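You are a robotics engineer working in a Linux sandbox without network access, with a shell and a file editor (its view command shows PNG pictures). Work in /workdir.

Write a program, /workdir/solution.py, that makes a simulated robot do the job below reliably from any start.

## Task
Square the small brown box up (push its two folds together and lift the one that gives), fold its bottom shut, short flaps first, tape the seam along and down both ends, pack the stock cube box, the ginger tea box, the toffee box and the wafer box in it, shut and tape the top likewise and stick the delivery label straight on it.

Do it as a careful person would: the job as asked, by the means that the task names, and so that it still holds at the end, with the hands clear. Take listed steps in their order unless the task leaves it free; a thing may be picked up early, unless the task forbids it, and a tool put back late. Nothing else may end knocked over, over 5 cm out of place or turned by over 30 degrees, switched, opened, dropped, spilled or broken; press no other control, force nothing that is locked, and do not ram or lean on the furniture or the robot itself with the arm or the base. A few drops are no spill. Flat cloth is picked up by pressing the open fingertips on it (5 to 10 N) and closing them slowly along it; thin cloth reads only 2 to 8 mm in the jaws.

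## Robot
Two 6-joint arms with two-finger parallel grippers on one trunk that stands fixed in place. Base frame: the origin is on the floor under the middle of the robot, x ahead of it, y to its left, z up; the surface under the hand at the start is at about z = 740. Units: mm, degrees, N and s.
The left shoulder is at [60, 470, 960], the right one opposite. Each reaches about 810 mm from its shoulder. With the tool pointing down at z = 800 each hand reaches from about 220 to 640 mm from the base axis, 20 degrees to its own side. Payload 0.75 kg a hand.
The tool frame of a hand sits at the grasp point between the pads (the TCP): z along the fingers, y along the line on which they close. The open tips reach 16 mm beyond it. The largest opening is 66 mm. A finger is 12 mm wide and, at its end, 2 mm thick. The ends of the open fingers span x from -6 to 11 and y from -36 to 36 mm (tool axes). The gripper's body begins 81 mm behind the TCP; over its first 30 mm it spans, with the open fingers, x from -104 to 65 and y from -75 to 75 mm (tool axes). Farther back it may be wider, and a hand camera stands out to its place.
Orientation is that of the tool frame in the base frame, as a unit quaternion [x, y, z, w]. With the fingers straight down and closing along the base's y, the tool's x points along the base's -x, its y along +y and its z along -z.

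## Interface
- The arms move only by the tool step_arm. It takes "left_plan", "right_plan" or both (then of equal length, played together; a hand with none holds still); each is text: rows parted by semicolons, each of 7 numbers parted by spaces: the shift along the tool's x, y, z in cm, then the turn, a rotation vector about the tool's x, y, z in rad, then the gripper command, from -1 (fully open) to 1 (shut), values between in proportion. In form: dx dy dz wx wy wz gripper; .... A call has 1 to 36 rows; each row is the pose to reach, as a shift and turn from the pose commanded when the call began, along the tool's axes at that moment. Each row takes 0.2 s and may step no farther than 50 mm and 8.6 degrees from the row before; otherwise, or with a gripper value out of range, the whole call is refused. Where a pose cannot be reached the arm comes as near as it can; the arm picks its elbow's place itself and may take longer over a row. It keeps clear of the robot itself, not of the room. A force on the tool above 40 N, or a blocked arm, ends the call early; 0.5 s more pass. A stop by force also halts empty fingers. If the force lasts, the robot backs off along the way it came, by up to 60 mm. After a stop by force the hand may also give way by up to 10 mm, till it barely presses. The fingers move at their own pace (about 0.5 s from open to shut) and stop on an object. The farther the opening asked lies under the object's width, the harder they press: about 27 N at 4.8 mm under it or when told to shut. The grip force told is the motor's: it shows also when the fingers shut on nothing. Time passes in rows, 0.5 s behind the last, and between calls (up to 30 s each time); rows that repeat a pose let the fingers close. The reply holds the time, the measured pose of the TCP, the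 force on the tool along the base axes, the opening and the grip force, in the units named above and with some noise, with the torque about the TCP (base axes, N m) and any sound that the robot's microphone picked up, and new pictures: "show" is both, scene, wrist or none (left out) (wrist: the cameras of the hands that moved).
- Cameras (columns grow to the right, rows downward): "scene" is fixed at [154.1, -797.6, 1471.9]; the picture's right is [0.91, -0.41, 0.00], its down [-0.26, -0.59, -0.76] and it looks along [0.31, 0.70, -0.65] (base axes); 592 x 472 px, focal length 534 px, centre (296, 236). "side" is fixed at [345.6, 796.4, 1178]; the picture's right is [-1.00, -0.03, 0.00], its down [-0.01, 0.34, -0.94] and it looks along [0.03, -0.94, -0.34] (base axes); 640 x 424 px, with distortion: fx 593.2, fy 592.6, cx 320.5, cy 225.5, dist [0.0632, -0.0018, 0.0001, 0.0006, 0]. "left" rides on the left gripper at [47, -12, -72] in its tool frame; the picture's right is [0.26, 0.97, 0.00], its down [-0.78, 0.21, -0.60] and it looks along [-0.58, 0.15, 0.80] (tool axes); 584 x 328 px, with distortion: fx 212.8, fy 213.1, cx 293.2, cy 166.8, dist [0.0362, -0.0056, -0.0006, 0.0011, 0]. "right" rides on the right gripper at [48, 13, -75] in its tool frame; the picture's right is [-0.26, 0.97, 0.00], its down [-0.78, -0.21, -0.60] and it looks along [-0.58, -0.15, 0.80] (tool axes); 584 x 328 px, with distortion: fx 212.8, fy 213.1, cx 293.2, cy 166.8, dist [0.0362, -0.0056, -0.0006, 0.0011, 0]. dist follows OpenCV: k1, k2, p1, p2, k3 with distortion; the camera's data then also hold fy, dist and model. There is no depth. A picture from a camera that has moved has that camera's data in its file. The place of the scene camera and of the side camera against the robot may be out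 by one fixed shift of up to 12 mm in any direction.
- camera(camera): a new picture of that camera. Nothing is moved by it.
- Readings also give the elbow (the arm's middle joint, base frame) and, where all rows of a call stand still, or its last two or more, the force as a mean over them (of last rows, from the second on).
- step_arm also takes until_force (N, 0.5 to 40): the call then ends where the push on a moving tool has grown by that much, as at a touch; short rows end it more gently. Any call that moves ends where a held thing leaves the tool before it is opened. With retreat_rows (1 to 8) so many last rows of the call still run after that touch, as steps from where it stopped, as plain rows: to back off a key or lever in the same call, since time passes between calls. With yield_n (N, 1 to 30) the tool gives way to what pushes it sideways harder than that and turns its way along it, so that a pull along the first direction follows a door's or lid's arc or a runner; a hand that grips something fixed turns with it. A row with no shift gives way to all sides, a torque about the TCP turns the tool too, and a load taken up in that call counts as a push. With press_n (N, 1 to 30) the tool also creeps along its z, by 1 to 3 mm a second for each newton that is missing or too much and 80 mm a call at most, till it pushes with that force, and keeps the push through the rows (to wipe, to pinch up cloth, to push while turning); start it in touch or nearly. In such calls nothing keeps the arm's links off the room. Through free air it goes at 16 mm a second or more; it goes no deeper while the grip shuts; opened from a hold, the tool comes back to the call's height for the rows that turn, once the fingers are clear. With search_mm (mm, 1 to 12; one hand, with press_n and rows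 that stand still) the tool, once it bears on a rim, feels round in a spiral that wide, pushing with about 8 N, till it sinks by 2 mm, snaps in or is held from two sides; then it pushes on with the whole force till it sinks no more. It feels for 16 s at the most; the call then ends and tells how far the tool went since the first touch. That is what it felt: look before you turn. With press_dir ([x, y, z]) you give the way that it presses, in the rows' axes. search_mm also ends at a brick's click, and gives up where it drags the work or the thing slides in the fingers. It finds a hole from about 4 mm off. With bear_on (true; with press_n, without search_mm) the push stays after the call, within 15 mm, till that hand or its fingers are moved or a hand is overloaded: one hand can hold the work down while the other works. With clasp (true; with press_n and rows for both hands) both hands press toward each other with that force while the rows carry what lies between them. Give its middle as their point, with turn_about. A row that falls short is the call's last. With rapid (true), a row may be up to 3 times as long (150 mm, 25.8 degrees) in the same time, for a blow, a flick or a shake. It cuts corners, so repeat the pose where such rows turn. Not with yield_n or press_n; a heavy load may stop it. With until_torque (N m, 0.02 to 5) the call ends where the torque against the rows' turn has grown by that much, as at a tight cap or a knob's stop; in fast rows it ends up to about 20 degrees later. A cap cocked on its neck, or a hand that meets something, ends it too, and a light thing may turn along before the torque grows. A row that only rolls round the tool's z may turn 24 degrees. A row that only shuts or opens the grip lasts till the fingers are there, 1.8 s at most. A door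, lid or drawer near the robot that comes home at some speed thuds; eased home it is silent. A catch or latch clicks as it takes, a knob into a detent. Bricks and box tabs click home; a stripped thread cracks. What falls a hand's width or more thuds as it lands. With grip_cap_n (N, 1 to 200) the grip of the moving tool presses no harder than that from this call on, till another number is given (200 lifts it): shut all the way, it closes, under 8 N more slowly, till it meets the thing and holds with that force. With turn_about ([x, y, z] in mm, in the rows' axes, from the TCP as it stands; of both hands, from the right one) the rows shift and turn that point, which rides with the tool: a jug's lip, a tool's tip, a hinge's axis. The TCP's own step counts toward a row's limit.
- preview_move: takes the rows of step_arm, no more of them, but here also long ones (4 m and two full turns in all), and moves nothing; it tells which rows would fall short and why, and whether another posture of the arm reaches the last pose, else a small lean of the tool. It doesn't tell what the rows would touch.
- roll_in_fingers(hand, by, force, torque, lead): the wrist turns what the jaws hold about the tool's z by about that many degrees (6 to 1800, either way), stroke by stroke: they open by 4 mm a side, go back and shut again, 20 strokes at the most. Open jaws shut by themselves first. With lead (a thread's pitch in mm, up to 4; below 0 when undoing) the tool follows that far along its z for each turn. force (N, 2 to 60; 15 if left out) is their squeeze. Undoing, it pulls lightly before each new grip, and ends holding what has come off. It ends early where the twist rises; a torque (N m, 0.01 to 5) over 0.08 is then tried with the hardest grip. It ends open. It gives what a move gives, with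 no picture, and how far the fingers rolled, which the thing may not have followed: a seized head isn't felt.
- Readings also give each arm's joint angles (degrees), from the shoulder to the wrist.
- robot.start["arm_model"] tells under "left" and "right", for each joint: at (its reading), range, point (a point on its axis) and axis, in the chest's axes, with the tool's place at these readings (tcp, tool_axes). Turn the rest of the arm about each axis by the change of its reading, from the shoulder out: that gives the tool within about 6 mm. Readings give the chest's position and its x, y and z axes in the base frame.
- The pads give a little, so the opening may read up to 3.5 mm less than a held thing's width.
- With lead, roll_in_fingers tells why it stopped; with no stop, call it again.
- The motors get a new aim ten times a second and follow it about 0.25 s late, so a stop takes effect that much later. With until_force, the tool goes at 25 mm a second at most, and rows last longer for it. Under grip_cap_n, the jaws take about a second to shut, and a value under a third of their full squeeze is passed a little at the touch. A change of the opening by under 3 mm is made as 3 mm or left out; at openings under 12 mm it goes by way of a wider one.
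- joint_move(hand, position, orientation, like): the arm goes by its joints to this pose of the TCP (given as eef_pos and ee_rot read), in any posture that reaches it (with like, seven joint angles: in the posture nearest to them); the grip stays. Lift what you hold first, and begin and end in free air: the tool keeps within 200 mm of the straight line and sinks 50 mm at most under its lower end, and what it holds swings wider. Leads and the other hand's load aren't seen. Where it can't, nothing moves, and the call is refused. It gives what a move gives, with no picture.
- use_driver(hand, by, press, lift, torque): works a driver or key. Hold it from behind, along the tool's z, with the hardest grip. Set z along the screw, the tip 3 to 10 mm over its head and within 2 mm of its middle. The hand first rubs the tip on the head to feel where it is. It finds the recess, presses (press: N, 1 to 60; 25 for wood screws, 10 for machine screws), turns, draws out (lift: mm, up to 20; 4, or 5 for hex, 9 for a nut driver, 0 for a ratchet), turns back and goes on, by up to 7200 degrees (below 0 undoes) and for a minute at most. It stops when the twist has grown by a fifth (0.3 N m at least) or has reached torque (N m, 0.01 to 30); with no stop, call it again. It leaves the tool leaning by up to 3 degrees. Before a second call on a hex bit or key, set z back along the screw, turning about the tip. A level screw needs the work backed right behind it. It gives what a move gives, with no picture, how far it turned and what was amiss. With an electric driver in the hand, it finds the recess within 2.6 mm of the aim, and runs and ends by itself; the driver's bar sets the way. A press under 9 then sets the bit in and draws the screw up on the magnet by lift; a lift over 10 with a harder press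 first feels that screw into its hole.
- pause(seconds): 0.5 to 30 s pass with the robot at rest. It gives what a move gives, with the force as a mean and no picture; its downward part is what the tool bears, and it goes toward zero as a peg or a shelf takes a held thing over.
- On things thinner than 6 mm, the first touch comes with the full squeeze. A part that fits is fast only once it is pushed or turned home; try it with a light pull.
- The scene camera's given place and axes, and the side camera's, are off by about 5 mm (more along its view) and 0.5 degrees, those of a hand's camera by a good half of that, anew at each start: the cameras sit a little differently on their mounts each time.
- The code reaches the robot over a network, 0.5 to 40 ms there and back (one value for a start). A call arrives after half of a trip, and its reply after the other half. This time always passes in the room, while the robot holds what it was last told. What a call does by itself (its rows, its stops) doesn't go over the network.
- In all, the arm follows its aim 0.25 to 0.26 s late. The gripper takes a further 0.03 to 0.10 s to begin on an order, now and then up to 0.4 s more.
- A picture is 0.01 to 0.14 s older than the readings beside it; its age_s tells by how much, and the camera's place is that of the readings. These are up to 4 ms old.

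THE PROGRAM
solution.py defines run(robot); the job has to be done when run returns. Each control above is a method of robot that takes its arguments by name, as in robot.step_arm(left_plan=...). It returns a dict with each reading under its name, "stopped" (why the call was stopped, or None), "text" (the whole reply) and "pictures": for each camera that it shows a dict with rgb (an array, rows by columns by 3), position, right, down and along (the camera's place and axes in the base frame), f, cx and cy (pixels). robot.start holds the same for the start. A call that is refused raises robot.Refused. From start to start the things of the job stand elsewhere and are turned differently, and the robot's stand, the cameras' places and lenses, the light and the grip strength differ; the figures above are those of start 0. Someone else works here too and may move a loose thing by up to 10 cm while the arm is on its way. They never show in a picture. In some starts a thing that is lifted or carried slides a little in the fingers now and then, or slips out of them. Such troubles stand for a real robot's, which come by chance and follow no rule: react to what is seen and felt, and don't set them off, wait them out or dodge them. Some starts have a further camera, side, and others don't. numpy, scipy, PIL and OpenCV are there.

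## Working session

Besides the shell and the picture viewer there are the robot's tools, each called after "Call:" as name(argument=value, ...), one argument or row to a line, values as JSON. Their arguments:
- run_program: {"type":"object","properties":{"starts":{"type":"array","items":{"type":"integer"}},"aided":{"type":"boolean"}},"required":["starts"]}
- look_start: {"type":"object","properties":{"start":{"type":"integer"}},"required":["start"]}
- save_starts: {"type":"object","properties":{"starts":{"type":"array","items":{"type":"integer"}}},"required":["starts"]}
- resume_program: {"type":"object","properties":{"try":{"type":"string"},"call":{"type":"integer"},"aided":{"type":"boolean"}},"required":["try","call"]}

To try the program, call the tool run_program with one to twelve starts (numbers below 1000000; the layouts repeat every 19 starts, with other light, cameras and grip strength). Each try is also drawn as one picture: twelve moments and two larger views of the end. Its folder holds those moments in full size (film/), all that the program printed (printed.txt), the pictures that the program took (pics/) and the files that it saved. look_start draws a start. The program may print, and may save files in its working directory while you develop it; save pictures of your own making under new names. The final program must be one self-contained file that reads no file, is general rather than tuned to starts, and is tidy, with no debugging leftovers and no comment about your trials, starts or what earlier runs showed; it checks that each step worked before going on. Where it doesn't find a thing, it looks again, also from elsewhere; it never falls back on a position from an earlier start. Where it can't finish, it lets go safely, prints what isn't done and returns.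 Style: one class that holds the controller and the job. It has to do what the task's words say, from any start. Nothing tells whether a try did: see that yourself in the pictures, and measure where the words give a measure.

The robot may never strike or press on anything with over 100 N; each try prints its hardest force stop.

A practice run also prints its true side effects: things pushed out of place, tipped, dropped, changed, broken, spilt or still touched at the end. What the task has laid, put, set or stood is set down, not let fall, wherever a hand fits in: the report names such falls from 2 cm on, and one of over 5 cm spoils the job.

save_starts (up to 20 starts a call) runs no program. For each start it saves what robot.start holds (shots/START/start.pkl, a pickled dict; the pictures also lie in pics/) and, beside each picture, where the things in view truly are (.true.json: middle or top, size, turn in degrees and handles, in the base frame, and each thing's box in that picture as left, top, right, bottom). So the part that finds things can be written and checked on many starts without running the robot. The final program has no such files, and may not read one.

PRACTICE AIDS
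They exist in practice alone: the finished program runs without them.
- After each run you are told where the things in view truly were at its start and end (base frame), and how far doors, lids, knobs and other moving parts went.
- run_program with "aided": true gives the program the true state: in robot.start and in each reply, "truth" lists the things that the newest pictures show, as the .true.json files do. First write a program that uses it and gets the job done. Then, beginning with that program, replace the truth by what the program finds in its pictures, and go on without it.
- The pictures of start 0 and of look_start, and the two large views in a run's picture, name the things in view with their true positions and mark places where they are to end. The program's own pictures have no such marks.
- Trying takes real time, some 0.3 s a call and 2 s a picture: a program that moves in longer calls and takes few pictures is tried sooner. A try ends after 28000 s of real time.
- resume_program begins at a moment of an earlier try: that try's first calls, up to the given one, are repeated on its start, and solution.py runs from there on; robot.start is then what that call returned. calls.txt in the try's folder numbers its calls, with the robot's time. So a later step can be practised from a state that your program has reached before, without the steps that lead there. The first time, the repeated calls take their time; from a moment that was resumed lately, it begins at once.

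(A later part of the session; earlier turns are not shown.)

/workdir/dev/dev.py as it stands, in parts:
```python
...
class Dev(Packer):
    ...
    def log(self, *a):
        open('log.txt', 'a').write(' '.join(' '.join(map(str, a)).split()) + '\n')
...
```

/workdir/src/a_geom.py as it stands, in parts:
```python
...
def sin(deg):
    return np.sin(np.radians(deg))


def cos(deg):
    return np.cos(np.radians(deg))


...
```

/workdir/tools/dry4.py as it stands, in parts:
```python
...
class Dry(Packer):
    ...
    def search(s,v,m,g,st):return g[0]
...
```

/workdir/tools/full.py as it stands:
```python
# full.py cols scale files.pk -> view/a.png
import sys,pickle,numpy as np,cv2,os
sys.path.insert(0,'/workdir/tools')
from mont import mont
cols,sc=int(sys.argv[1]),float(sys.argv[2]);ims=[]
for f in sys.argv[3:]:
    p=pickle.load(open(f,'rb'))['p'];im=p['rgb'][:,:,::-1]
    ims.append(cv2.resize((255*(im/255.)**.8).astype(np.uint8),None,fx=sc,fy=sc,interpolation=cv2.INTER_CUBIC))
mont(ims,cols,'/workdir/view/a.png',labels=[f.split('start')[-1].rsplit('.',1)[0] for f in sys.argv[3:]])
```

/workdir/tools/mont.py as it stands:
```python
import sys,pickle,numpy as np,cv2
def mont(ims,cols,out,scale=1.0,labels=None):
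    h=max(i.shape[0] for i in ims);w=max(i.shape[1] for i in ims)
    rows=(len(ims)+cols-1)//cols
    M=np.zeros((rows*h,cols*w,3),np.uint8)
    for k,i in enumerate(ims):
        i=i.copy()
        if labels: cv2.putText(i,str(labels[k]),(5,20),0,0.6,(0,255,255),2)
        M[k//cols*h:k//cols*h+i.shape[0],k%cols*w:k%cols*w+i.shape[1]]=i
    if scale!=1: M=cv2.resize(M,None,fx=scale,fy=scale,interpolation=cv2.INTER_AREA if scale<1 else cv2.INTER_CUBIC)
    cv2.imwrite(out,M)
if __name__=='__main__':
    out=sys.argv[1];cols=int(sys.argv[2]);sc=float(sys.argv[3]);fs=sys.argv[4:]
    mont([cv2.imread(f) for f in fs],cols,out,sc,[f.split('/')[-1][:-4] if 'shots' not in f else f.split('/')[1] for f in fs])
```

Call:
run_program(
  starts=[21,22,25,28,29,32,36],
  aided=true,
)

```text
start 21: the program ran to its end; ended at 1028 s after 414 calls; force stops 0; side effects: none; picture: runs/078_start21/film.png
truly, at the start (base frame, mm): small brown box middle [386.0, -202.0, 742.0], turned -112.0 degrees; stock cube box middle [398.0, -23.0, 755.0], turned -160.0 degrees; small brown box inside top [344.0, -186.0, 818.0], turned -112.0 degrees; ginger tea box middle [384.0, 144.0, 760.0], turned -175.0 degrees; toffee box middle [347.0, 271.0, 756.0], turned 96.0 degrees; wafer box middle [610.0, -57.0, 759.0], turned -71.0 degrees; delivery label middle [572.0, 94.0, 815.0], turned -84.0 degrees; small brown box back top flap middle [412.0, -374.0, 751.0], turned to 0.0 degrees (shut 90.0, open 0.0); small brown box back wall middle [330.0, -341.0, 751.0], turned to 178.0 degrees (shut 90.0, open 0.0); small brown box front top flap middle [468.0, -235.0, 742.0], turned to 0.0 degrees (shut 90.0, open 0.0); small brown box left top flap middle [478.0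, -201.0, 748.0], turned to 0.0 degrees (shut 90.0, open 0.0); small brown box left wall middle [399.0, -170.0, 748.0], turned to 2.0 degrees (shut 90.0, open 0.0); small brown box back bottom flap middle [247.0, -308.0, 751.0], turned to 0.0 degrees (shut 90.0, open 0.0); small brown box right bottom flap middle [238.0, -342.0, 744.0], turned to -0.0 degrees (shut 90.0, open 0.0); red tape gun middle [401.0, -591.0, 769.0], turned 5.0 degrees; small brown box front bottom flap middle [303.0, -169.0, 742.0], turned to 0.0 degrees (shut 90.0, open 0.0)
truly, at the end (base frame, mm): small brown box middle [377.0, -157.0, 792.0], turned -2.0 degrees; stock cube box middle [329.0, -189.0, 762.0], turned -4.0 degrees; small brown box inside top [374.0, -234.0, 748.0], turned -2.0 degrees; ginger tea box middle [424.0, -201.0, 767.0], turned 180.0 degrees; toffee box middle [323.0, -270.0, 763.0], turned 178.0 degrees; wafer box middle [621.0, -49.0, 759.0], turned -70.0 degrees; delivery label middle [572.0, 94.0, 815.0], turned -84.0 degrees; small brown box back top flap middle [370.0, -327.0, 878.0], turned to -25.1 degrees (shut 90.0, open 0.0); small brown box left top flap middle [262.0, -230.0, 877.0], turned to 0.0 degrees (shut 90.0, open 0.0); small brown box back wall middle [371.0, -311.0, 792.0], turned to 90.2 degrees (shut 90.0, open 0.0); small brown box right top flap middle [486.0, -239.0, 877.0], turned to 0.0 degrees (shut 90.0, open 0.0); small brown box left wall middle [262.0, -230.0, 792.0], turned to 89.8 degrees (shut 90.0, open 0.0); red tape gun middle [404.0, -593.0, 769.0], turned 5.0 degrees; small brown box front top flap middle [377.0, -144.0, 879.0], turned to -20.1 degrees (shut 90.0, open 0.0); small brown box back bottom flap middle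 [372.0, -273.0, 742.0], turned to 90.2 degrees (shut 90.0, open 0.0); small brown box left bottom flap middle [300.0, -231.0, 746.0], turned to 89.9 degrees (shut 90.0, open 0.0)
truly, parts that move: small brown box back top flap turns from 90 (shut) to 0 (open) degrees: 0 at the start, -25.1 to 2.4 on the way, -25.1 at the end; small brown box back wall turns from 90 (shut) to 0 (open) degrees: 178 at the start, 88.7 to 178 on the way, 90.2 at the end; small brown box front top flap turns from 90 (shut) to 0 (open) degrees: 0 at the start, -20.1 to 3.6 on the way, -20.1 at the end; small brown box left top flap turns from 90 (shut) to 0 (open) degrees: 0 at the start, 0 to 0 on the way, 0 at the end; small brown box left wall turns from 90 (shut) to 0 (open) degrees: 2 at the start, 2 to 91.3 on the way, 89.8 at the end; small brown box back bottom flap turns from 90 (shut) to 0 (open) degrees: 0 at the start, -10.8 to 90.3 on the way, 90.2 at the end; small brown box right bottom flap turns from 90 (shut) to 0 (open) degrees: -0 at the start, -0 to 125.7 on the way, 89.9 at the end; small brown box front bottom flap turns from 90 (shut) to 0 (open) degrees: 0 at the start, -1 to 90.3 on the way, 90.2 at the end
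Could not pack the last of the goods: a move was stopped in row 5 (right hand): the held thing left the tool; the commanded pose is now the measured one.
Could not pack the last of the goods: a move was stopped in row 4 (right hand): the held thing left the tool; the commanded pose is now the measured one.
Could not pack the last of the goods: a move was stopped in row 4 (right hand): the held thing left the tool; the commanded pose is now the measured one.
Could not pack the last of the goods: the right hand cannot get at its work.
Could not pack the last of the goods: the right hand cannot get at the goods.
Not done: pack the last of the goods, shut and tape the top, stick the label on, clear the hands.

start 22: the program crashed; ended at 1193 s after 441 calls; force stops 0; side effects: none; picture: runs/078_start22/film.png
truly, at the start (base frame, mm): small brown box middle [356.0, -117.0, 742.0], turned -97.0 degrees; stock cube box middle [529.0, 57.0, 755.0], turned 93.0 degrees; small brown box inside top [312.0, -111.0, 818.0], turned -97.0 degrees; ginger tea box middle [285.0, 196.0, 760.0], turned 4.0 degrees; toffee box middle [396.0, 128.0, 756.0], turned -12.0 degrees; wafer box middle [391.0, 269.0, 759.0], turned -67.0 degrees; delivery label middle [520.0, 202.0, 815.0], turned -76.0 degrees; label feeder middle [545.0, 208.0, 777.0], turned -76.0 degrees; small brown box left bottom flap middle [277.0, -71.0, 748.0], turned to 0.0 degrees (shut 90.0, open 0.0); small brown box front bottom flap middle [268.0, -106.0, 742.0], turned to 0.0 degrees (shut 90.0, open 0.0); small brown box left wall middle [361.0, -82.0, 748.0], turned to 2.0 degrees (shut 90.0, open 0.0); small brown box back bottom flap middle [249.0, -254.0, 751.0], turned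 to 0.0 degrees (shut 90.0, open 0.0); small brown box left top flap middle [445.0, -93.0, 748.0], turned to 0.0 degrees (shut 90.0, open 0.0); small brown box front top flap middle [444.0, -129.0, 742.0], turned to 0.0 degrees (shut 90.0, open 0.0); small brown box back wall middle [337.0, -266.0, 751.0], turned to 178.0 degrees (shut 90.0, open 0.0); small brown box right bottom flap middle [248.0, -290.0, 744.0], turned to -0.0 degrees (shut 90.0, open 0.0)
truly, at the end (base frame, mm): small brown box middle [377.0, -159.0, 792.0], turned -1.0 degrees; stock cube box middle [324.0, -192.0, 762.0], turned -1.0 degrees; small brown box inside top [375.0, -236.0, 748.0], turned -1.0 degrees; ginger tea box middle [426.0, -282.0, 767.0], turned 1.0 degrees; toffee box middle [325.0, -277.0, 763.0], turned 179.0 degrees; wafer box middle [428.0, -200.0, 766.0], turned -179.0 degrees; delivery label middle [520.0, 202.0, 815.0], turned -76.0 degrees; small brown box back top flap middle [376.0, -329.0, 878.0], turned to -24.4 degrees (shut 90.0, open 0.0); small brown box left top flap middle [264.0, -233.0, 877.0], turned to -0.0 degrees (shut 90.0, open 0.0); small brown box back wall middle [376.0, -313.0, 792.0], turned to 91.2 degrees (shut 90.0, open 0.0); small brown box left wall middle [264.0, -233.0, 792.0], turned to 88.8 degrees (shut 90.0, open 0.0); small brown box front top flap middle [377.0, -147.0, 879.0], turned to -19.0 degrees (shut 90.0, open 0.0); small brown box right top flap middle [488.0, -239.0, 877.0], turned to -0.0 degrees (shut 90.0, open 0.0); small brown box left bottom flap middle [303.0, -234.0, 746.0], turned to 89.8 degrees (shut 90.0, open 0.0); small brown box back bottom flap middle [377.0, -275.0, 742.0], turned to 90.2 degrees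 (shut 90.0, open 0.0); red tape gun middle [426.0, -504.0, 769.0], turned 18.0 degrees
truly, parts that move: small brown box left bottom flap turns from 90 (shut) to 0 (open) degrees: 0 at the start, 0 to 117.5 on the way, 89.8 at the end; small brown box front bottom flap turns from 90 (shut) to 0 (open) degrees: 0 at the start, -1.5 to 90.3 on the way, 90.2 at the end; small brown box left wall turns from 90 (shut) to 0 (open) degrees: 2 at the start, 2 to 94 on the way, 88.8 at the end; small brown box back bottom flap turns from 90 (shut) to 0 (open) degrees: 0 at the start, -8.8 to 90.3 on the way, 90.2 at the end; small brown box left top flap turns from 90 (shut) to 0 (open) degrees: 0 at the start, 0 to 0 on the way, -0 at the end; small brown box front top flap turns from 90 (shut) to 0 (open) degrees: 0 at the start, -19 to 1.6 on the way, -19 at the end; small brown box back wall turns from 90 (shut) to 0 (open) degrees: 178 at the start, 86 to 178 on the way, 91.2 at the end; small brown box right bottom flap turns from 90 (shut) to 0 (open) degrees: -0 at the start, -0 to 116.7 on the way, 89.8 at the end
Could not shut and tape its bottom: the long flap has jammed on a short one.
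Could not shut and tape its bottom: the tape has gaps.
Could not pack the last of the goods: the wafer box is not in the box.
Traceback (most recent call last):
  File "solution.py", line 2104, in run
    Dev(robot).work()
    ~~~~~~~~~~~~~~~^^
  File "solution.py", line 2016, in work
    try: Packer.work(self); self.k += 1; self.mark(self.k)
         ~~~~~~~~~~~^^^^^^
  File "solution.py", line 1972, in work
    if self.attempt(what, step):
       ~~~~~~~~~~~~^^^^^^^^^^^^
  File "solution.py", line 2009, in attempt
    ok = Packer.attempt(self, what, logged)
  File "solution.py", line 1962, in attempt
    step()
    ~~~~^^
  File "solution.py", line 2006, in logged
    try: step()
         ~~~~^^
  File "solution.py", line 1630, in pack
    grip = self.lift_goods('right', name, PACKING_GRIPS)
  File "solution.py", line 1342, in lift_goods
    half = self.solids[name][0][1]
           ~~~~~~~~~~~^^^^^^
KeyError: 'wafer box'

start 25: the program ran to its end; ended at 1602 s after 612 calls; force stops 0; side effects: none; picture: runs/078_start25/film.png
truly, at the start (base frame, mm): small brown box middle [356.0, -196.0, 742.0], turned -115.0 degrees; stock cube box middle [252.0, 14.0, 755.0], turned 0.0 degrees; small brown box inside top [316.0, -177.0, 818.0], turned -115.0 degrees; ginger tea box middle [346.0, 242.0, 760.0], turned 15.0 degrees; toffee box middle [355.0, -10.0, 756.0], turned -8.0 degrees; wafer box middle [325.0, 135.0, 759.0], turned 126.0 degrees; delivery label middle [493.0, 44.0, 815.0], turned -73.0 degrees; label feeder middle [518.0, 51.0, 777.0], turned -73.0 degrees; small brown box left bottom flap middle [294.0, -128.0, 748.0], turned to 0.0 degrees (shut 90.0, open 0.0); small brown box back top flap middle [374.0, -370.0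, 751.0], turned to 0.0 degrees (shut 90.0, open 0.0); small brown box back wall middle [293.0, -332.0, 751.0], turned to 178.0 degrees (shut 90.0, open 0.0); small brown box right top flap middle [356.0, -400.0, 744.0], turned to -0.0 degrees (shut 90.0, open 0.0); small brown box front top flap middle [437.0, -234.0, 742.0], turned to 0.0 degrees (shut 90.0, open 0.0); small brown box left top flap middle [448.0, -200.0, 748.0], turned to 0.0 degrees (shut 90.0, open 0.0); small brown box right wall middle [278.0, -364.0, 744.0], turned to 2.0 degrees (shut 90.0, open 0.0); small brown box left wall middle [371.0, -164.0, 748.0], turned to 2.0 degrees (shut 90.0, open 0.0)
truly, at the end (base frame, mm): small brown box middle [392.0, -52.0, 792.0], turned -29.0 degrees; stock cube box middle [333.0, -55.0, 762.0], turned 151.0 degrees; small brown box inside top [355.0, -119.0, 748.0], turned -29.0 degrees; ginger tea box middle [423.0, -105.0, 767.0], turned -26.0 degrees; toffee box middle [294.0, -131.0, 763.0], turned 152.0 degrees; wafer box middle [385.0, -181.0, 766.0], turned -28.0 degrees; delivery label middle [493.0, 44.0, 815.0], turned -73.0 degrees; red tape gun middle [397.0, -585.0, 769.0], turned 19.0 degrees; small brown box back top flap middle [333.0, -160.0, 867.0], turned to 52.0 degrees (shut 90.0, open 0.0); small brown box back wall middle [319.0, -187.0, 792.0], turned to 90.4 degrees (shut 90.0, open 0.0); small brown box right top flap middle [420.0, -155.0, 841.0], turned to 87.3 degrees (shut 90.0, open 0.0); small brown box right wall middle [453.0, -173.0, 792.0], turned to 89.6 degrees (shut 90.0, open 0.0); small brown box left top flap middle [291.0, -83.0, 841.0], turned to 87.3 degrees (shut 90.0, open 0.0); small brown box front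 top flap middle [378.0, -78.0, 866.0], turned to 52.4 degrees (shut 90.0, open 0.0)
truly, parts that move: small brown box left bottom flap turns from 90 (shut) to 0 (open) degrees: 0 at the start, 0 to 121.7 on the way, 89.7 at the end; small brown box back top flap turns from 90 (shut) to 0 (open) degrees: 0 at the start, -25.5 to 90.3 on the way, 52 at the end; small brown box back wall turns from 90 (shut) to 0 (open) degrees: 178 at the start, 88.6 to 178 on the way, 90.4 at the end; small brown box right top flap turns from 90 (shut) to 0 (open) degrees: -0 at the start, -0 to 122.2 on the way, 87.3 at the end; small brown box front top flap turns from 90 (shut) to 0 (open) degrees: 0 at the start, -19.4 to 90.3 on the way, 52.4 at the end; small brown box left top flap turns from 90 (shut) to 0 (open) degrees: 0 at the start, 0 to 119.9 on the way, 87.3 at the end; small brown box right wall turns from 90 (shut) to 0 (open) degrees: 2 at the start, 2 to 91.4 on the way, 89.6 at the end; small brown box left wall turns from 90 (shut) to 0 (open) degrees: 2 at the start, 2 to 91.4 on the way, 89.6 at the end
Could not shut and tape the top: the right hand cannot get at its work.
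Could not shut and tape the top: the right hand cannot get at its work.
Could not shut and tape the top: the right hand cannot get at its work.
Could not shut and tape the top: the right hand cannot get at its work.
Could not shut and tape the top: the right hand cannot get at its work.
Not done: shut and tape the top, stick the label on, clear the hands.

start 28: the program ran to its end; ended at 362 s after 154 calls; force stops 0; side effects: none; picture: runs/078_start28/film.png
truly, at the start (base frame, mm): small brown box middle [405.0, -105.0, 742.0], turned -84.0 degrees; stock cube box middle [408.0, 68.0, 755.0], turned 171.0 degrees; small brown box inside top [360.0, -110.0, 818.0], turned -84.0 degrees; ginger tea box middle [328.0, 271.0, 760.0], turned 85.0 degrees; toffee box middle [442.0, 170.0, 756.0], turned 96.0 degrees; wafer box middle [589.0, 260.0, 759.0], turned -172.0 degrees; delivery label middle [610.0, 132.0, 815.0], turned -111.0 degrees; small brown box left bottom flap middle [316.0, -79.0, 748.0], turned to 0.0 degrees (shut 90.0, open 0.0); small brown box front bottom flap middle [316.0, -114.0, 742.0], turned to 0.0 degrees (shut 90.0, open 0.0); small brown box left wall middle [401.0, -70.0, 748.0], turned to 2.0 degrees (shut 90.0, open 0.0); small brown box back bottom flap middle [332.0, -264.0, 751.0], turned to 0.0 degrees (shut 90.0, open 0.0); small brown box back wall middle [420.0, -254.0, 751.0], turned to 178.0 degrees (shut 90.0, open 0.0); small brown box right bottom flap middle [339.0, -298.0, 744.0], turned to -0.0 degrees (shut 90.0, open 0.0); small brown box left top flap middle [485.0, -61.0, 748.0], turned to 0.0 degrees (shut 90.0, open 0.0); small brown box front top flap middle [493.0, -96.0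, 742.0], turned to 0.0 degrees (shut 90.0, open 0.0); small brown box right wall middle [424.0, -289.0, 744.0], turned to 2.0 degrees (shut 90.0, open 0.0)
truly, at the end (base frame, mm): small brown box middle [390.0, -59.0, 866.0], turned 144.0 degrees; stock cube box middle [291.0, 114.0, 755.0], turned -120.0 degrees; small brown box inside top [344.0, -121.0, 911.0], turned 144.0 degrees; ginger tea box middle [328.0, 271.0, 760.0], turned 85.0 degrees; toffee box middle [442.0, 170.0, 756.0], turned 96.0 degrees; wafer box middle [589.0, 260.0, 759.0], turned -172.0 degrees; delivery label middle [610.0, 132.0, 815.0], turned -111.0 degrees; small brown box back bottom flap middle [293.0, -180.0, 955.0], turned to -1.5 degrees (shut 90.0, open 0.0); small brown box back wall middle [294.0, -179.0, 866.0], turned to 92.6 degrees (shut 90.0, open 0.0); small brown box left bottom flap middle [402.0, -161.0, 914.0], turned to 88.5 degrees (shut 90.0, open 0.0); small brown box left wall middle [432.0, -185.0, 866.0], turned to 87.4 degrees (shut 90.0, open 0.0); small brown box front bottom flap middle [376.0, -78.0, 947.0], turned to 38.5 degrees (shut 90.0, open 0.0); small brown box back top flap middle [294.0, -179.0, 778.0], turned to 0.3 degrees (shut 90.0, open 0.0); small brown box right bottom flap middle [281.0, -77.0, 918.0], turned to 82.7 degrees (shut 90.0, open 0.0); small brown box left top flap middle [432.0, -185.0, 782.0], turned to 0.0 degrees (shut 90.0, open 0.0); red tape gun middle [566.0, -408.0, 769.0], turned 18.0 degrees
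truly, parts that move: small brown box left bottom flap turns from 90 (shut) to 0 (open) degrees: 0 at the start, 0 to 127.3 on the way, 88.5 at the end; small brown box front bottom flap turns from 90 (shut) to 0 (open) degrees: 0 at the start, -1.5 to 49.8 on the way, 38.5 at the end; small brown box left wall turns from 90 (shut) to 0 (open) degrees: 2 at the start, 2 to 90.5 on the way, 87.4 at the end; small brown box back bottom flap turns from 90 (shut) to 0 (open) degrees: 0 at the start, -11.1 to 0.5 on the way, -1.5 at the end; small brown box back wall turns from 90 (shut) to 0 (open) degrees: 178 at the start, 89.5 to 178 on the way, 92.6 at the end; small brown box right bottom flap turns from 90 (shut) to 0 (open) degrees: -0 at the start, -0 to 123.1 on the way, 82.7 at the end; small brown box left top flap turns from 90 (shut) to 0 (open) degrees: 0 at the start, 0 to 0 on the way, 0 at the end; small brown box front top flap turns from 90 (shut) to 0 (open) degrees: 0 at the start, -0.7 to 1.5 on the way, 1.5 at the end
Could not shut and tape its bottom: the right hand cannot get at its work.
Could not shut and tape its bottom: the right hand cannot get at its work.
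Could not shut and tape its bottom: the right hand cannot get at its work.
Could not shut and tape its bottom: the right hand cannot get at its work.
Could not shut and tape its bottom: the right hand cannot get at its work.
Not done: shut and tape its bottom, turn it over, pack the first of the goods, pack the second of the goods, pack the third of the goods, pack the last of the goods, shut and tape the top, stick the label on, clear the hands.

start 29: the program ran to its end; ended at 596 s after 208 calls; force stops 0; side effects: none; picture: runs/078_start29/film.png
truly, at the start (base frame, mm): small brown box middle [375.0, -153.0, 742.0], turned -73.0 degrees; stock cube box middle [352.0, 87.0, 755.0], turned -107.0 degrees; small brown box inside top [332.0, -166.0, 818.0], turned -73.0 degrees; ginger tea box middle [336.0, 238.0, 760.0], turned -14.0 degrees; toffee box middle [447.0, 103.0, 756.0], turned 51.0 degrees; wafer box middle [561.0, -25.0, 759.0], turned -152.0 degrees; delivery label middle [570.0, 118.0, 815.0], turned -63.0 degrees; label feeder middle [594.0, 130.0, 777.0], turned -63.0 degrees; small brown box back wall middle [418.0, -297.0, 751.0], turned to 178.0 degrees (shut 90.0, open 0.0); small brown box back bottom flap middle [333.0, -322.0, 751.0], turned to 0.0 degrees (shut 90.0, open 0.0); small brown box front bottom flap middle [290.0, -179.0, 742.0], turned to 0.0 degrees (shut 90.0, open 0.0); small brown box left wall middle [365.0, -120.0, 748.0], turned to 2.0 degrees (shut 90.0, open 0.0); small brown box left bottom flap middle [283.0, -144.0, 748.0], turned to 0.0 degrees (shut 90.0, open 0.0); small brown box right wall middle [428.0, -331.0, 744.0], turned to 2.0 degrees (shut 90.0, open 0.0); small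 brown box right bottom flap middle [346.0, -355.0, 744.0], turned to -0.0 degrees (shut 90.0, open 0.0); small brown box back top flap middle [503.0, -272.0, 751.0], turned to 0.0 degrees (shut 90.0, open 0.0)
truly, at the end (base frame, mm): small brown box middle [393.0, -23.0, 866.0], turned 142.0 degrees; stock cube box middle [352.0, 87.0, 755.0], turned -107.0 degrees; small brown box inside top [346.0, -83.0, 911.0], turned 142.0 degrees; ginger tea box middle [336.0, 238.0, 760.0], turned -14.0 degrees; toffee box middle [447.0, 103.0, 756.0], turned 51.0 degrees; wafer box middle [561.0, -25.0, 759.0], turned -152.0 degrees; delivery label middle [570.0, 118.0, 815.0], turned -63.0 degrees; small brown box back bottom flap middle [314.0, -118.0, 940.0], turned to 52.6 degrees (shut 90.0, open 0.0); small brown box back wall middle [295.0, -141.0, 866.0], turned to 91.7 degrees (shut 90.0, open 0.0); small brown box left bottom flap middle [403.0, -127.0, 914.0], turned to 88.3 degrees (shut 90.0, open 0.0); small brown box left wall middle [432.0, -151.0, 866.0], turned to 88.3 degrees (shut 90.0, open 0.0); small brown box front bottom flap middle [374.0, -47.0, 940.0], turned to 52.9 degrees (shut 90.0, open 0.0); small brown box back top flap middle [295.0, -141.0, 778.0], turned to 0.6 degrees (shut 90.0, open 0.0)
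truly, parts that move: small brown box back wall turns from 90 (shut) to 0 (open) degrees: 178 at the start, 90.2 to 178 on the way, 91.7 at the end; small brown box back bottom flap turns from 90 (shut) to 0 (open) degrees: 0 at the start, -11.2 to 90.3 on the way, 52.6 at the end; small brown box front bottom flap turns from 90 (shut) to 0 (open) degrees: 0 at the start, -1.5 to 90.3 on the way, 52.9 at the end; small brown box left wall turns from 90 (shut) to 0 (open) degrees: 2 at the start, 2 to 89.8 on the way, 88.3 at the end; small brown box left bottom flap turns from 90 (shut) to 0 (open) degrees: 0 at the start, 0 to 130.1 on the way, 88.3 at the end; small brown box right wall turns from 90 (shut) to 0 (open) degrees: 2 at the start, 2 to 89.8 on the way, 88.9 at the end; small brown box right bottom flap turns from 90 (shut) to 0 (open) degrees: -0 at the start, -0 to 130.1 on the way, 90.2 at the end; small brown box back top flap turns from 90 (shut) to 0 (open) degrees: 0 at the start, -2.4 to 3.3 on the way, 0.6 at the end
Could not shut and tape its bottom: a move was stopped in row 32 (right hand): the held thing left the tool; the commanded pose is now the measured one.
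Could not shut and tape its bottom: the right hand cannot get at its work.
Could not shut and tape its bottom: the right hand cannot get at its work.
Could not shut and tape its bottom: the right hand cannot get at its work.
Could not shut and tape its bottom: the right hand cannot get at its work.
Not done: shut and tape its bottom, turn it over, pack the first of the goods, pack the second of the goods, pack the third of the goods, pack the last of the goods, shut and tape the top, stick the label on, clear the hands.

start 32: the program ran to its end; ended at 1551 s after 547 calls; force stops 0; side effects: none; picture: runs/078_start32/film.png
truly, at the start (base frame, mm): small brown box middle [414.0, -236.0, 742.0], turned -106.0 degrees; stock cube box middle [299.0, -30.0, 755.0], turned -13.0 degrees; small brown box inside top [371.0, -223.0, 818.0], turned -106.0 degrees; ginger tea box middle [273.0, 90.0, 760.0], turned 53.0 degrees; toffee box middle [449.0, -18.0, 756.0], turned 66.0 degrees; wafer box middle [518.0, 146.0, 759.0], turned -11.0 degrees; delivery label middle [596.0, 19.0, 815.0], turned -91.0 degrees; small brown box left bottom flap middle [342.0, -178.0, 748.0], turned to 0.0 degrees (shut 90.0, open 0.0); small brown box front bottom flap middle [328.0, -211.0, 742.0], turned to 0.0 degrees (shut 90.0, open 0.0); small brown box left wall middle [424.0, -202.0, 748.0], turned to 2.0 degrees (shut 90.0, open 0.0); small brown box back bottom flap middle [287.0, -355.0, 751.0], turned to 0.0 degrees (shut 90.0, open 0.0); small brown box back wall middle [372.0, -380.0, 751.0], turned to 178.0 degrees (shut 90.0, open 0.0); small brown box left top flap middle [505.0, -226.0, 748.0], turned to 0.0 degrees (shut 90.0,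 open 0.0); small brown box front top flap middle [499.0, -261.0, 742.0], turned to 0.0 degrees (shut 90.0, open 0.0); small brown box right bottom flap middle [281.0, -390.0, 744.0], turned to -0.0 degrees (shut 90.0, open 0.0); small brown box right wall middle [362.0, -414.0, 744.0], turned to 2.0 degrees (shut 90.0, open 0.0)
truly, at the end (base frame, mm): small brown box middle [376.0, -50.0, 792.0], turned -31.0 degrees; stock cube box middle [314.0, -53.0, 762.0], turned 149.0 degrees; small brown box inside top [336.0, -115.0, 748.0], turned -31.0 degrees; ginger tea box middle [355.0, -182.0, 767.0], turned -32.0 degrees; toffee box middle [273.0, -125.0, 763.0], turned 150.0 degrees; wafer box middle [402.0, -112.0, 766.0], turned 150.0 degrees; delivery label middle [333.0, -116.0, 845.0], turned -122.0 degrees; small brown box back top flap middle [316.0, -148.0, 843.0], turned to 90.2 degrees (shut 90.0, open 0.0); red tape gun middle [396.0, -663.0, 769.0], turned 20.0 degrees; small brown box right top flap middle [399.0, -154.0, 839.0], turned to 89.9 degrees (shut 90.0, open 0.0); small brown box back wall middle [296.0, -181.0, 792.0], turned to 90.0 degrees (shut 90.0, open 0.0); small brown box right wall middle [431.0, -174.0, 792.0], turned to 90.0 degrees (shut 90.0, open 0.0)
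truly, parts that move: small brown box left bottom flap turns from 90 (shut) to 0 (open) degrees: 0 at the start, 0 to 128.3 on the way, 89.7 at the end; small brown box front bottom flap turns from 90 (shut) to 0 (open) degrees: 0 at the start, -1.5 to 90.3 on the way, 90 at the end; small brown box left wall turns from 90 (shut) to 0 (open) degrees: 2 at the start, 2 to 90.2 on the way, 90 at the end; small brown box back bottom flap turns from 90 (shut) to 0 (open) degrees: 0 at the start, -11.5 to 90.3 on the way, 90 at the end; small brown box back wall turns from 90 (shut) to 0 (open) degrees: 178 at the start, 89.8 to 178 on the way, 90 at the end; small brown box left top flap turns from 90 (shut) to 0 (open) degrees: 0 at the start, 0 to 115 on the way, 89.9 at the end; small brown box front top flap turns from 90 (shut) to 0 (open) degrees: 0 at the start, -17.6 to 90.3 on the way, 90.3 at the end; small brown box right bottom flap turns from 90 (shut) to 0 (open) degrees: -0 at the start, -0 to 118.7 on the way, 89.7 at the end
Could not shut and tape its bottom: the long flap has jammed on a short one.
Could not shut and tape the top: the long flap has jammed on a short one.
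The label lies 7 mm and 2 degrees off its place.
The box is packed, taped and labelled.

start 36: the program ran to its end; ended at 775 s after 291 calls; force stops 0; side effects: none; picture: runs/078_start36/film.png
truly, at the start (base frame, mm): small brown box middle [460.0, -143.0, 742.0], turned -124.0 degrees; stock cube box middle [283.0, -21.0, 755.0], turned 27.0 degrees; small brown box inside top [423.0, -118.0, 818.0], turned -124.0 degrees; ginger tea box middle [271.0, 144.0, 760.0], turned -119.0 degrees; toffee box middle [459.0, 93.0, 756.0], turned 177.0 degrees; wafer box middle [428.0, 205.0, 759.0], turned 154.0 degrees; delivery label middle [566.0, 138.0, 815.0], turned -107.0 degrees; small brown box back bottom flap middle [303.0, -217.0, 751.0], turned to 0.0 degrees (shut 90.0, open 0.0); small brown box front bottom flap middle [387.0, -93.0, 742.0], turned to 0.0 degrees (shut 90.0, open 0.0); small brown box left bottom flap middle [410.0, -66.0, 748.0], turned to 0.0 degrees (shut 90.0, open 0.0); small brown box right bottom flap middle [287.0, -249.0, 744.0], turned to -0.0 degrees (shut 90.0, open 0.0); small brown box back wall middle [377.0, -267.0, 751.0], turned to 178.0 degrees (shut 90.0, open 0.0); small brown box left wall middle [480.0, -113.0, 748.0], turned to 2.0 degrees (shut 90.0, open 0.0); small brown box right wall middle [357.0, -296.0, 744.0], turned to 2.0 degrees (shut 90.0, open 0.0); label feeder middle [590.0, 130.0, 777.0], turned -107.0 degrees; small brown box back top flap middle [451.0, -317.0, 751.0], turned to 0.0 degrees (shut 90.0, open 0.0)
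truly, at the end (base frame, mm): small brown box middle [356.0, -77.0, 866.0], turned 147.0 degrees; stock cube box middle [308.0, 247.0, 755.0], turned 61.0 degrees; small brown box inside top [313.0, -141.0, 911.0], turned 147.0 degrees; ginger tea box middle [271.0, 144.0, 760.0], turned -119.0 degrees; toffee box middle [488.0, 286.0, 756.0], turned -164.0 degrees; wafer box middle [428.0, 205.0, 759.0], turned 154.0 degrees; delivery label middle [566.0, 138.0, 815.0], turned -107.0 degrees; small brown box back bottom flap middle [268.0, -204.0, 955.0], turned to -1.3 degrees (shut 90.0, open 0.0); small brown box left bottom flap middle [377.0, -182.0, 930.0], turned to 63.9 degrees (shut 90.0, open 0.0); small brown box back wall middle [268.0, -203.0, 866.0], turned to 91.4 degrees (shut 90.0, open 0.0); small brown box left wall middle [405.0, -201.0, 866.0], turned to 88.6 degrees (shut 90.0, open 0.0); red tape gun middle [491.0, -488.0, 769.0], turned 26.0 degrees; small brown box right bottom flap middle [236.0, -91.0, 944.0], turned to 34.7 degrees (shut 90.0, open 0.0); small brown box front bottom flap middle [355.0, -78.0, 955.0], turned to 1.4 degrees (shut 90.0, open 0.0); small brown box back top flap middle [272.0, -198.0, 777.0], turned to 8.4 degrees (shut 90.0, open 0.0); small brown box left top flap middle [405.0, -201.0, 781.0], turned to 1.5 degrees (shut 90.0, open 0.0)
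truly, parts that move: small brown box back bottom flap turns from 90 (shut) to 0 (open) degrees: 0 at the start, -9.4 to 0.3 on the way, -1.3 at the end; small brown box front bottom flap turns from 90 (shut) to 0 (open) degrees: 0 at the start, -1.5 to 9.6 on the way, 1.4 at the end; small brown box left bottom flap turns from 90 (shut) to 0 (open) degrees: 0 at the start, 0 to 122.8 on the way, 63.9 at the end; small brown box right bottom flap turns from 90 (shut) to 0 (open) degrees: -0 at the start, -0 to 64 on the way, 34.7 at the end; small brown box back wall turns from 90 (shut) to 0 (open) degrees: 178 at the start, 86.7 to 178 on the way, 91.4 at the end; small brown box left wall turns from 90 (shut) to 0 (open) degrees: 2 at the start, 2 to 93.3 on the way, 88.6 at the end; small brown box right wall turns from 90 (shut) to 0 (open) degrees: 2 at the start, 2 to 93.3 on the way, 88.6 at the end; small brown box back top flap turns from 90 (shut) to 0 (open) degrees: 0 at the start, -0.6 to 18.8 on the way, 8.4 at the end
Could not shut and tape its bottom: the long flap has jammed on a short one.
Could not shut and tape its bottom: the long flap has jammed on a short one.
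Could not shut and tape its bottom: the long flap has jammed on a short one.
Could not shut and tape its bottom: the long flap has jammed on a short one.
Could not shut and tape its bottom: the long flap has jammed on a short one.
Not done: shut and tape its bottom, turn it over, pack the first of the goods, pack the second of the goods, pack the third of the goods, pack the last of the goods, shut and tape the top, stick the label on, clear the hands.
```

```bash
cd /workdir; for s in 25 28 29; do grep TROUBLE runs/078_start$s/log.txt | head -2 | sed -E "s/Trouble\(.{60,}\) \[/ [/" | cut -c1-200; done; ./lg 078_start36 95 135 'travel|MARK|settle' | cut -c1-190
```

```text
TROUBLE 490 shut and tape the top Trouble('the right hand cannot get at its work') ['seal:1852', 'tape:1796', 'take_gun:1762', 'reach:1003']
TROUBLE 518 shut and tape the top Trouble('the right hand cannot get at its work') ['seal:1852', 'tape:1796', 'take_gun:1762', 'reach:1003']
TROUBLE 125 shut and tape its bottom Trouble('the right hand cannot get at its work') ['seal:1851', 'shut:1698', 'fold:1650', 'reach:1003']
TROUBLE 132 shut and tape its bottom Trouble('the right hand cannot get at its work') ['seal:1851', 'shut:1698', 'fold:1650', 'reach:1003']
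TROUBLE 144 shut and tape its bottom  ['seal:1852', 'tape:1798', 'put_back:1331', 'put:1312', 'reach:1006', 'travel:987', 'play:926']
TROUBLE 163 shut and tape its bottom Trouble('the right hand cannot get at its work') ['seal:1852', 'tape:1796', 'take_gun:1753', 'find_gun:1743', 'take:1293', 'plan:1289', 'reach:1003']
fit 96 see/fit:1192 [ 380.6 -135.2 -107. ] hits [82] of [119] doubt 0.5
SAW flat [381 -135 -107] error [2 -3 -1]
fit 98 see/fit:1192 [ 381.2 -134.8 -107.2] hits [110] of [145] doubt 0.3
SAW flat [381 -135 -107] error [3 -2 -1]
fit 101 square/unmoved:1516 [ 374.8 -138.6 -105.3] hits [73] of [102] doubt 0.5
102 square:1518 L [444 59 755] e[1 1 2] F[-5 6 6] R [337 -292 762] e[0 -2 -1] F[0 0 3] w65.5 small [399 -60 745] y-106 t2
103 square:1520 R [343 -271 762] e[0 -6 0] F[-6 -11 9] w65.8 small [404 -47 745] y-106 t2
104 square:1520 R [344 -271 762] e[-1 -9 0] F[-8 -14 12] w65.8
105 square:1520 R [345 -270 762] e[-1 -10 0] F[-10 -18 14] w65.7
106 square:1523 R [350 -255 831] e[0 -11 -5] F[-4 -12 0] lw 29
107 square:1524 R [367 -202 891] e[2 -5 1] F[-5 -9 7] lw 61
108 square:1525 L [430 20 766] e[2 11 -13] F[-1 6 -4] R [374 -179 914] e[4 0 8] F[-4 -5 11] lw 93 small [392 -90 753] y-105 t6
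109 square:1526 R [374 -178 913] e[4 4 12] F[1 0 21]
110 square:1529 L [464 123 873] e[0 0 -4] F[4 -2 -2] lw 87 small [392 -89 742] y-105 t0
111 square:1530 R [362 -211 926] e[2 1 0] F[3 2 -2] w65.5 lw 76 small [384 -115 742] y-106 t0
112 square:1530 R [355 -230 971] e[1 -1 -4] F[0 1 -3] w65.5 lw 74
fit 114 see/fit:1192 [ 377.6 -140.6 -16.3 14.3 1.3 -0.1 1.5 -0.9] hits [136] of [140] doubt 0.8
SAW tube [378 -141 -16 14 1 0 1 -1] error [0 -4 0]
118 stand_up:1544 R [279 -135 895] e[0 -1 0] F[-2 -3 1] w65.5
119 stand_up/jaws:1545 R [281 -133 895] e[1 1 0] F[0 -2 2] w3.2 g24 bbf -9 lw 62 small [387 -87 745] y-107 t3
120 stand_up:1548 R [301 -173 1018] e[0 0 -5] F[2 5 0] w2.5 bbf -2 lw 77 small [397 -57 908] y154 t86
121 stand_up:1548 R [303 -176 966] e[2 -1 3] F[-3 1 6] w2.5 bbf 0 small [405 -58 867] y151 t90
122 stand_up/jaws:1549 R [303 -176 963] e[2 -1 -1] F[1 0 1] w50.1 g0
123 stand_up:1550 R [284 -165 1036] e[1 0 -4] F[1 1 -2] w50.1
fit 125 see/fit:1192 [ 354.5 -119.8 -29.2 12.2 0.3 -1. 0.1 1.9] hits [101] of [121] doubt 0.6
SAW inverted [355 -120 -29 12 0 -1 0 2] error [2 -5 0]
fit 127 see/fit:1192 [ 352.4 -115.8 -29.3 8.9 -0.3 -2.7 0.1 2.8] hits [97] of [107] doubt 0.5
SAW inverted [352 -116 -29 9 0 -3 0 3] error [0 -1 0]
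130 fold_in/fold:1651 R [244 -50 999] e[0 -1 0] F[0 2 2]
131 fold_in/fold:1652 R [287 -82 909] e[1 1 6] F[1 0 12] bbf -2 bw 97 rbf 32 rw 83 small [437 -87 870] y148 t90
132 shut/fold_in:1668 R [298 -92 1024] e[1 -1 -6] F[1 0 -2] lw 82 rbf 27 small [440 -90 866] y149 t90
fit 134 see/fit:1192 [ 392.9 -156.5 -31.9 7.6 -1.1 -0.2 67.7 2.8] hits [103] of [122] doubt 0.5
SAW inverted [393 -157 -32 8 -1 0 68 3] error [1 -6 -1]
```

```bash
cd /workdir && ./lg 078_start36 136 200 'travel|MARK|settle|^fit|let_go|clasp|tow|jaws' | cut -c1-150; python3 tools/full.py 2 1 runs/078_start36/{134,140}.pk
```

```text
136 fold_in/fold:1651 R [501 -224 1000] e[0 -1 0] F[0 0 2]
137 fold_in/fold:1652 R [459 -187 907] e[-1 2 4] F[-1 1 6] ftf 2 lbf 123 lw 87 small [445 -82 870] y145 t90
138 shut/fold_in:1668 R [449 -180 1027] e[0 1 -3] F[-5 -3 -2] lbf 62 rw 87 small [444 -83 866] y145 t90
SAW inverted [404 -156 -36 9 68 -3 68 0] error [7 -12 -1]
SAW inverted [358 -123 -36 3 68 -2 68 0] error [2 -6 0]
152 shut/fold_in:1678 R [347 -163 947] e[-1 0 0] F[0 0 3]
153 shut/fold_in:1679 R [347 -162 912] e[3 -2 3] F[5 4 6] w65.4 lbf 95 rbf 59 small [382 -40 867] y148 t90
154 shut/fold_in:1680 L [390 -53 1009] e[0 0 -1] F[0 -1 2] w65.5
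155 shut/fold_in:1681 L [364 -101 1000] e[9 3 25] F[-1 10 13] w65.3 btf 15 fbf 9 small [367 -61 866] y148 t91
156 shut/fold_in:1682 R [311 -136 1024] e[1 -1 -6] F[2 0 -2] ftf -6
157 shut/fold_in:1683 L [356 -114 998] e[8 0 38] F[-2 8 16] w65.4 ftf -10 small [360 -74 865] y148 t91
158 shut/fold_in:1685 L [367 -89 1046] e[0 -1 -4] F[-2 1 -2] w65.5 btf 6 fbf 1 ftf -1 lbf 62 rbf 33 small [356 -75 866] y147 t90
159 shut/fold_in:1686 L [337 100 1077] e[1 -2 -2] F[4 -3 0] w65.5
TROUBLE 159 shut and tape its bottom Trouble('the long flap has jammed on a short one') ['seal:1851', 'shut:1695', 'fold_in:1688']
SAW inverted [319 -137 -34 -1 68 6 68 -7] error [7 1 -1]
SAW inverted [357 -125 -36 1 68 2 68 -4] error [3 -2 -3]
181 shut/fold_in:1678 R [346 -164 948] e[-1 0 0] F[1 0 2]
182 shut/fold_in:1679 R [348 -164 912] e[4 -2 3] F[5 4 5] w65.3 lbf 95 rbf 60 small [376 -44 867] y150 t90
183 shut/fold_in:1680 L [387 -54 1009] e[0 -1 -1] F[0 -1 1] w65.5
184 shut/fold_in:1681 L [360 -101 1000] e[9 3 24] F[-1 9 14] w65.4 btf 19 fbf 10 small [362 -64 866] y149 t91
185 shut/fold_in:1682 R [309 -138 1024] e[0 0 -5] F[1 0 -2] ftf -5
186 shut/fold_in:1683 L [354 -112 999] e[10 3 39] F[-2 11 18] w65.4 ftf -8 small [356 -76 866] y150 t91
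187 shut/fold_in:1685 L [364 -89 1044] e[0 -1 -6] F[0 0 -2] w65.5 btf 8 fbf 2 ftf -1 lbf 62 rbf 33 small [353 -77 866] y150 t90
188 shut/fold_in:1686 L [334 100 1076] e[1 -1 -3] F[4 -2 0] w65.5
TROUBLE 188 shut and tape its bottom Trouble('the long flap has jammed on a short one') ['seal:1851', 'shut:1695', 'fold_in:1688']
SAW inverted [316 -140 -36 -2 68 5 68 -3] error [4 2 -6]
```

View /workdir/view/a.png

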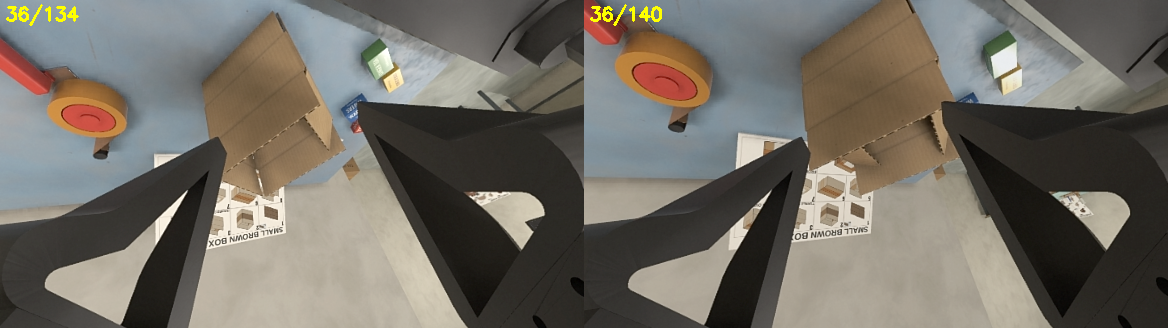

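```bash
cd /workdir && cat > tools/folds.py <<'EOF'
import glob,re,sys,numpy as np
for d in sorted(sum([glob.glob('runs/'+a+'*') for a in sys.argv[1:]],[])):
    try: L=open(d+'/log.txt').read().split('\n')
    except: continue
    out=[];last=None;pend=None
    for l in L:
        m=re.match(r'SAW (inverted|upright) \[([^]]*)\] error \[([^]]*)\]',l)
        if m:
            x=np.array(m[2].split(),float); e=np.array(m[3].split(),float); t=x[:3]-e
            if pend:
                a=np.radians(last[1][2]); dd=t[:2]-last[1][:2]
                out.append('%s%s sk%d e%d %s d%d'%(m[1][0],pend[0],last[0][3],last[2][:2]@[np.cos(a),np.sin(a)],pend[1],dd@[np.cos(a),np.sin(a)])); pend=None
            last=(x,t,e)
        if re.match(r'\d+ \S*fold_in/fold/move',l):
            m=re.search(r' ([lr][bt]f) (\d+)',l)
            if m: pend=(l.split()[0],m[1][0]+m[2])
        if l.startswith('TROUBLE') and 'jammed' in l: out.append('JAM')
    if out: print(d[5:].replace('start',''),'; '.join(out))
EOF
python3 tools/folds.py 063 075 078; ./lg 078_start22 66 86 'travel|MARK|settle|^fit|let_go|clasp|tow|jaws' | cut -c1-150;  grep -n TROUBLE runs/078_start22/log.txt runs/078_start32/log.txt | cut -c1-110
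```

```text
063_13 i130 sk9 e5 r118 d-3; i136 sk3 e-2 l131 d-1
063_17 i138 sk14 e4 r120 d-1; i144 sk2 e2 l115 d3
063_27 i114 sk10 e1 r123 d-2; i120 sk3 e0 l129 d-5
063_30 i107 sk9 e6 r121 d-5; i113 sk3 e6 l121 d3
063_35 i95 sk11 e-6 r132 d0; i101 sk2 e-5 l129 d1
063_7 i83 sk10 e1 r128 d0; i89 sk5 e1 l127 d0
075_27 i119 sk7 e-2 r127 d0; i125 sk3 e-1 l132 d-3; u530 sk-1 e0 l120 d-4; u536 sk-1 e-2 r120 d6
075_30 i110 sk8 e5 r122 d-2; i116 sk4 e7 l123 d3; u476 sk-3 e3 l113 d-1; u482 sk-2 e5 r114 d10
075_7 i94 sk12 e-3 r124 d-4; i100 sk5 e-1 l127 d-7; u386 sk-1 e-2 l122 d-4; u392 sk0 e-2 r122 d4
078_21 i134 sk12 e2 r126 d0; i140 sk3 e1 l120 d4
078_22 i85 sk10 e1 r117 d-3; i91 sk4 e0 l118 d4; JAM
078_25 i123 sk11 e12 r124 d-3; i129 sk4 e13 l122 d5; u421 sk-1 e12 l120 d-4; u427 sk-1 e12 r122 d4
078_28 i103 sk11 e7 r123 d0; i109 sk6 e7 l127 d3
078_29 i92 sk11 e-2 r130 d3; i98 sk5 e0 l130 d-4
078_32 i126 sk13 e2 r119 d-4; i132 sk5 e3 l128 d2; JAM; u413 sk0 e2 l115 d-4; u419 sk0 e0 r123 d3; JAM
078_36 i131 sk9 e0 r32 d52; i137 sk8 e3 l123 d0; JAM; JAM; JAM; JAM; JAM
66 square:1530 R [340 -283 975] e[0 -1 0] F[0 0 -3]
SAW tube [353 -181 -6 18 1 0 1 -1] error [3 8 1]
72 stand_up:1544 R [254 -192 894] e[-1 0 2] F[-1 1 0]
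74 stand_up:1548 R [298 -172 1022] e[0 1 -1] F[2 4 1] w2.6 bbf -1 lw 85 small [372 -55 913] y159 t84
75 stand_up:1548 R [301 -175 965] e[0 -1 2] F[0 1 3] w2.6 lw 81 small [394 -62 866] y150 t89
77 stand_up:1550 R [301 -173 1043] e[0 0 -1] F[1 0 -1] w49.7
SAW inverted [349 -117 -28 10 -1 5 0 1] error [5 7 2]
SAW inverted [349 -118 -28 10 1 7 0 1] error [5 6 2]
84 fold_in/fold:1651 R [239 -56 1002] e[0 -2 3] F[0 1 2]
85 fold_in/fold:1652 R [284 -88 906] e[3 0 4] F[2 0 5] lw 87 rbf 117 small [383 -65 866] y146 t90
86 shut/fold_in:1668 R [291 -95 1032] e[-1 0 2] F[0 0 -2] rbf 59 small [384 -67 866] y146 t90
runs/078_start22/log.txt:108:TROUBLE 105 shut and tape its bottom Trouble('the long flap has jammed on a short
runs/078_start22/log.txt:214:TROUBLE 199 shut and tape its bottom Trouble('the tape has gaps') ['seal:1854']
runs/078_start22/log.txt:477:TROUBLE 436 pack the last of the goods Trouble('the wafer box is not in the box')
runs/078_start22/log.txt:484:TROUBLE 441 pack the last of the goods KeyError('wafer box') ['pack:1630', 'lift_
runs/078_start32/log.txt:151:TROUBLE 146 shut and tape its bottom Trouble('the long flap has jammed on a short
runs/078_start32/log.txt:474:TROUBLE 433 shut and tape the top Trouble('the long flap has jammed on a short on
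```

```bash
cd /workdir && F='travel|MARK|settle|^fit|let_go|clasp|tow|jaws|:1678|:1680|:1686|TROUBLE'; ./lg 078_start22 94 122 "$F" | cut -c1-130| sed 's/shut.fold_in//'; echo; ./lg 078_start32 135 162 "$F" | cut -c1-130| sed 's/shut.fold_in//'; echo; ./lg 078_start32 422 449 "$F" | cut -c1-110 | sed 's/shut.fold_in//'
```

```text
SAW inverted [345 -123 -32 3 68 6 68 4] error [4 8 2]
99 :1679 R [336 -161 913] e[2 0 4] F[2 3 2] w65.7 lbf 92 rbf 82 small [374 -57 866] y147 t90
101 :1681 L [351 -110 995] e[3 0 19] F[-3 4 9] w65.8 fbf 27
102 :1682 R [298 -140 1029] e[0 -1 -1] F[1 0 -2] lbf 88 rbf 80
103 :1683 L [344 -121 989] e[3 0 29] F[-3 4 11] btf 6 fbf 33 ftf -4 rbf 81 small [371 -63 866] y147 t90
104 :1685 L [360 -92 1053] e[1 1 3] F[-4 4 -2] btf 2 fbf 15 rbf 70 small [365 -67 866] y148 t90
SAW inverted [324 -121 -30 1 68 17 68 4] error [2 9 2]
SAW inverted [349 -136 -28 2 68 18 68 4] error [5 6 3]

SAW inverted [345 -135 -33 4 68 6 68 -3] error [4 -4 2]
140 :1679 R [336 -174 911] e[2 0 2] F[3 4 3] bbf -3 lbf 97 rbf 77 small [374 -62 868] y147 t91
142 :1681 L [352 -113 995] e[9 5 19] F[-1 8 11] bbf -2 btf 11 fbf 22 small [367 -72 866] y147 t90
143 :1682 R [300 -151 1027] e[2 -1 -3] F[0 0 -2] ftf -2 small [366 -74 866] y147 t91
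144 :1683 L [343 -127 993] e[7 1 32] F[-2 10 15] w65.8 btf 19 ftf -5 small [360 -83 866] y147 t91
145 :1685 L [355 -102 1048] e[1 0 -2] F[-6 5 -1] w65.8 btf 7 fbf 9 ftf -1 lbf 82 rbf 64 small [357 -86 866] y146 t90
SAW inverted [318 -140 -33 1 68 16 68 -10] error [6 9 1]
> 155 right hand out of reach, approached as far as the arm can: row 17 (row 17: the arm can't take that pose from this posture; s

SAW upright [359 -124 -31 1 68 -1 68 -11] error [3 2 1]
427 :1679 R [351 -162 840] e[3 0 5] F[4 3 1] w65.5 ltf 82 rtf 92 small [386 -54 792] y-33 t90 stoc
429 :1681 L [359 -101 921] e[7 3 19] F[-2 9 9] ftf 23
430 :1682 R [313 -140 957] e[1 0 1] F[0 -1 -3] w65.8 rtf 83
431 :1683 L [354 -116 917] e[9 -1 30] F[-3 10 15] ftf 27 small [384 -63 792] y-32 t90 stock [322 -
432 :1685 L [362 -88 973] e[0 0 -3] F[0 0 -3] ftf 5 ltf 58 rtf 62
SAW upright [345 -124 -31 0 67 8 68 -12] error [2 4 1]
442 fold_in/bend_long_flaps:1608 L [371 15 901] e[0 0 -2] F[6 -3 -2] R [235 -211 904] e[2 0 1] F[1 3 0] w65.8 
SAW upright [343 -118 -30 0 67 7 68 5] error [0 6 2]
```

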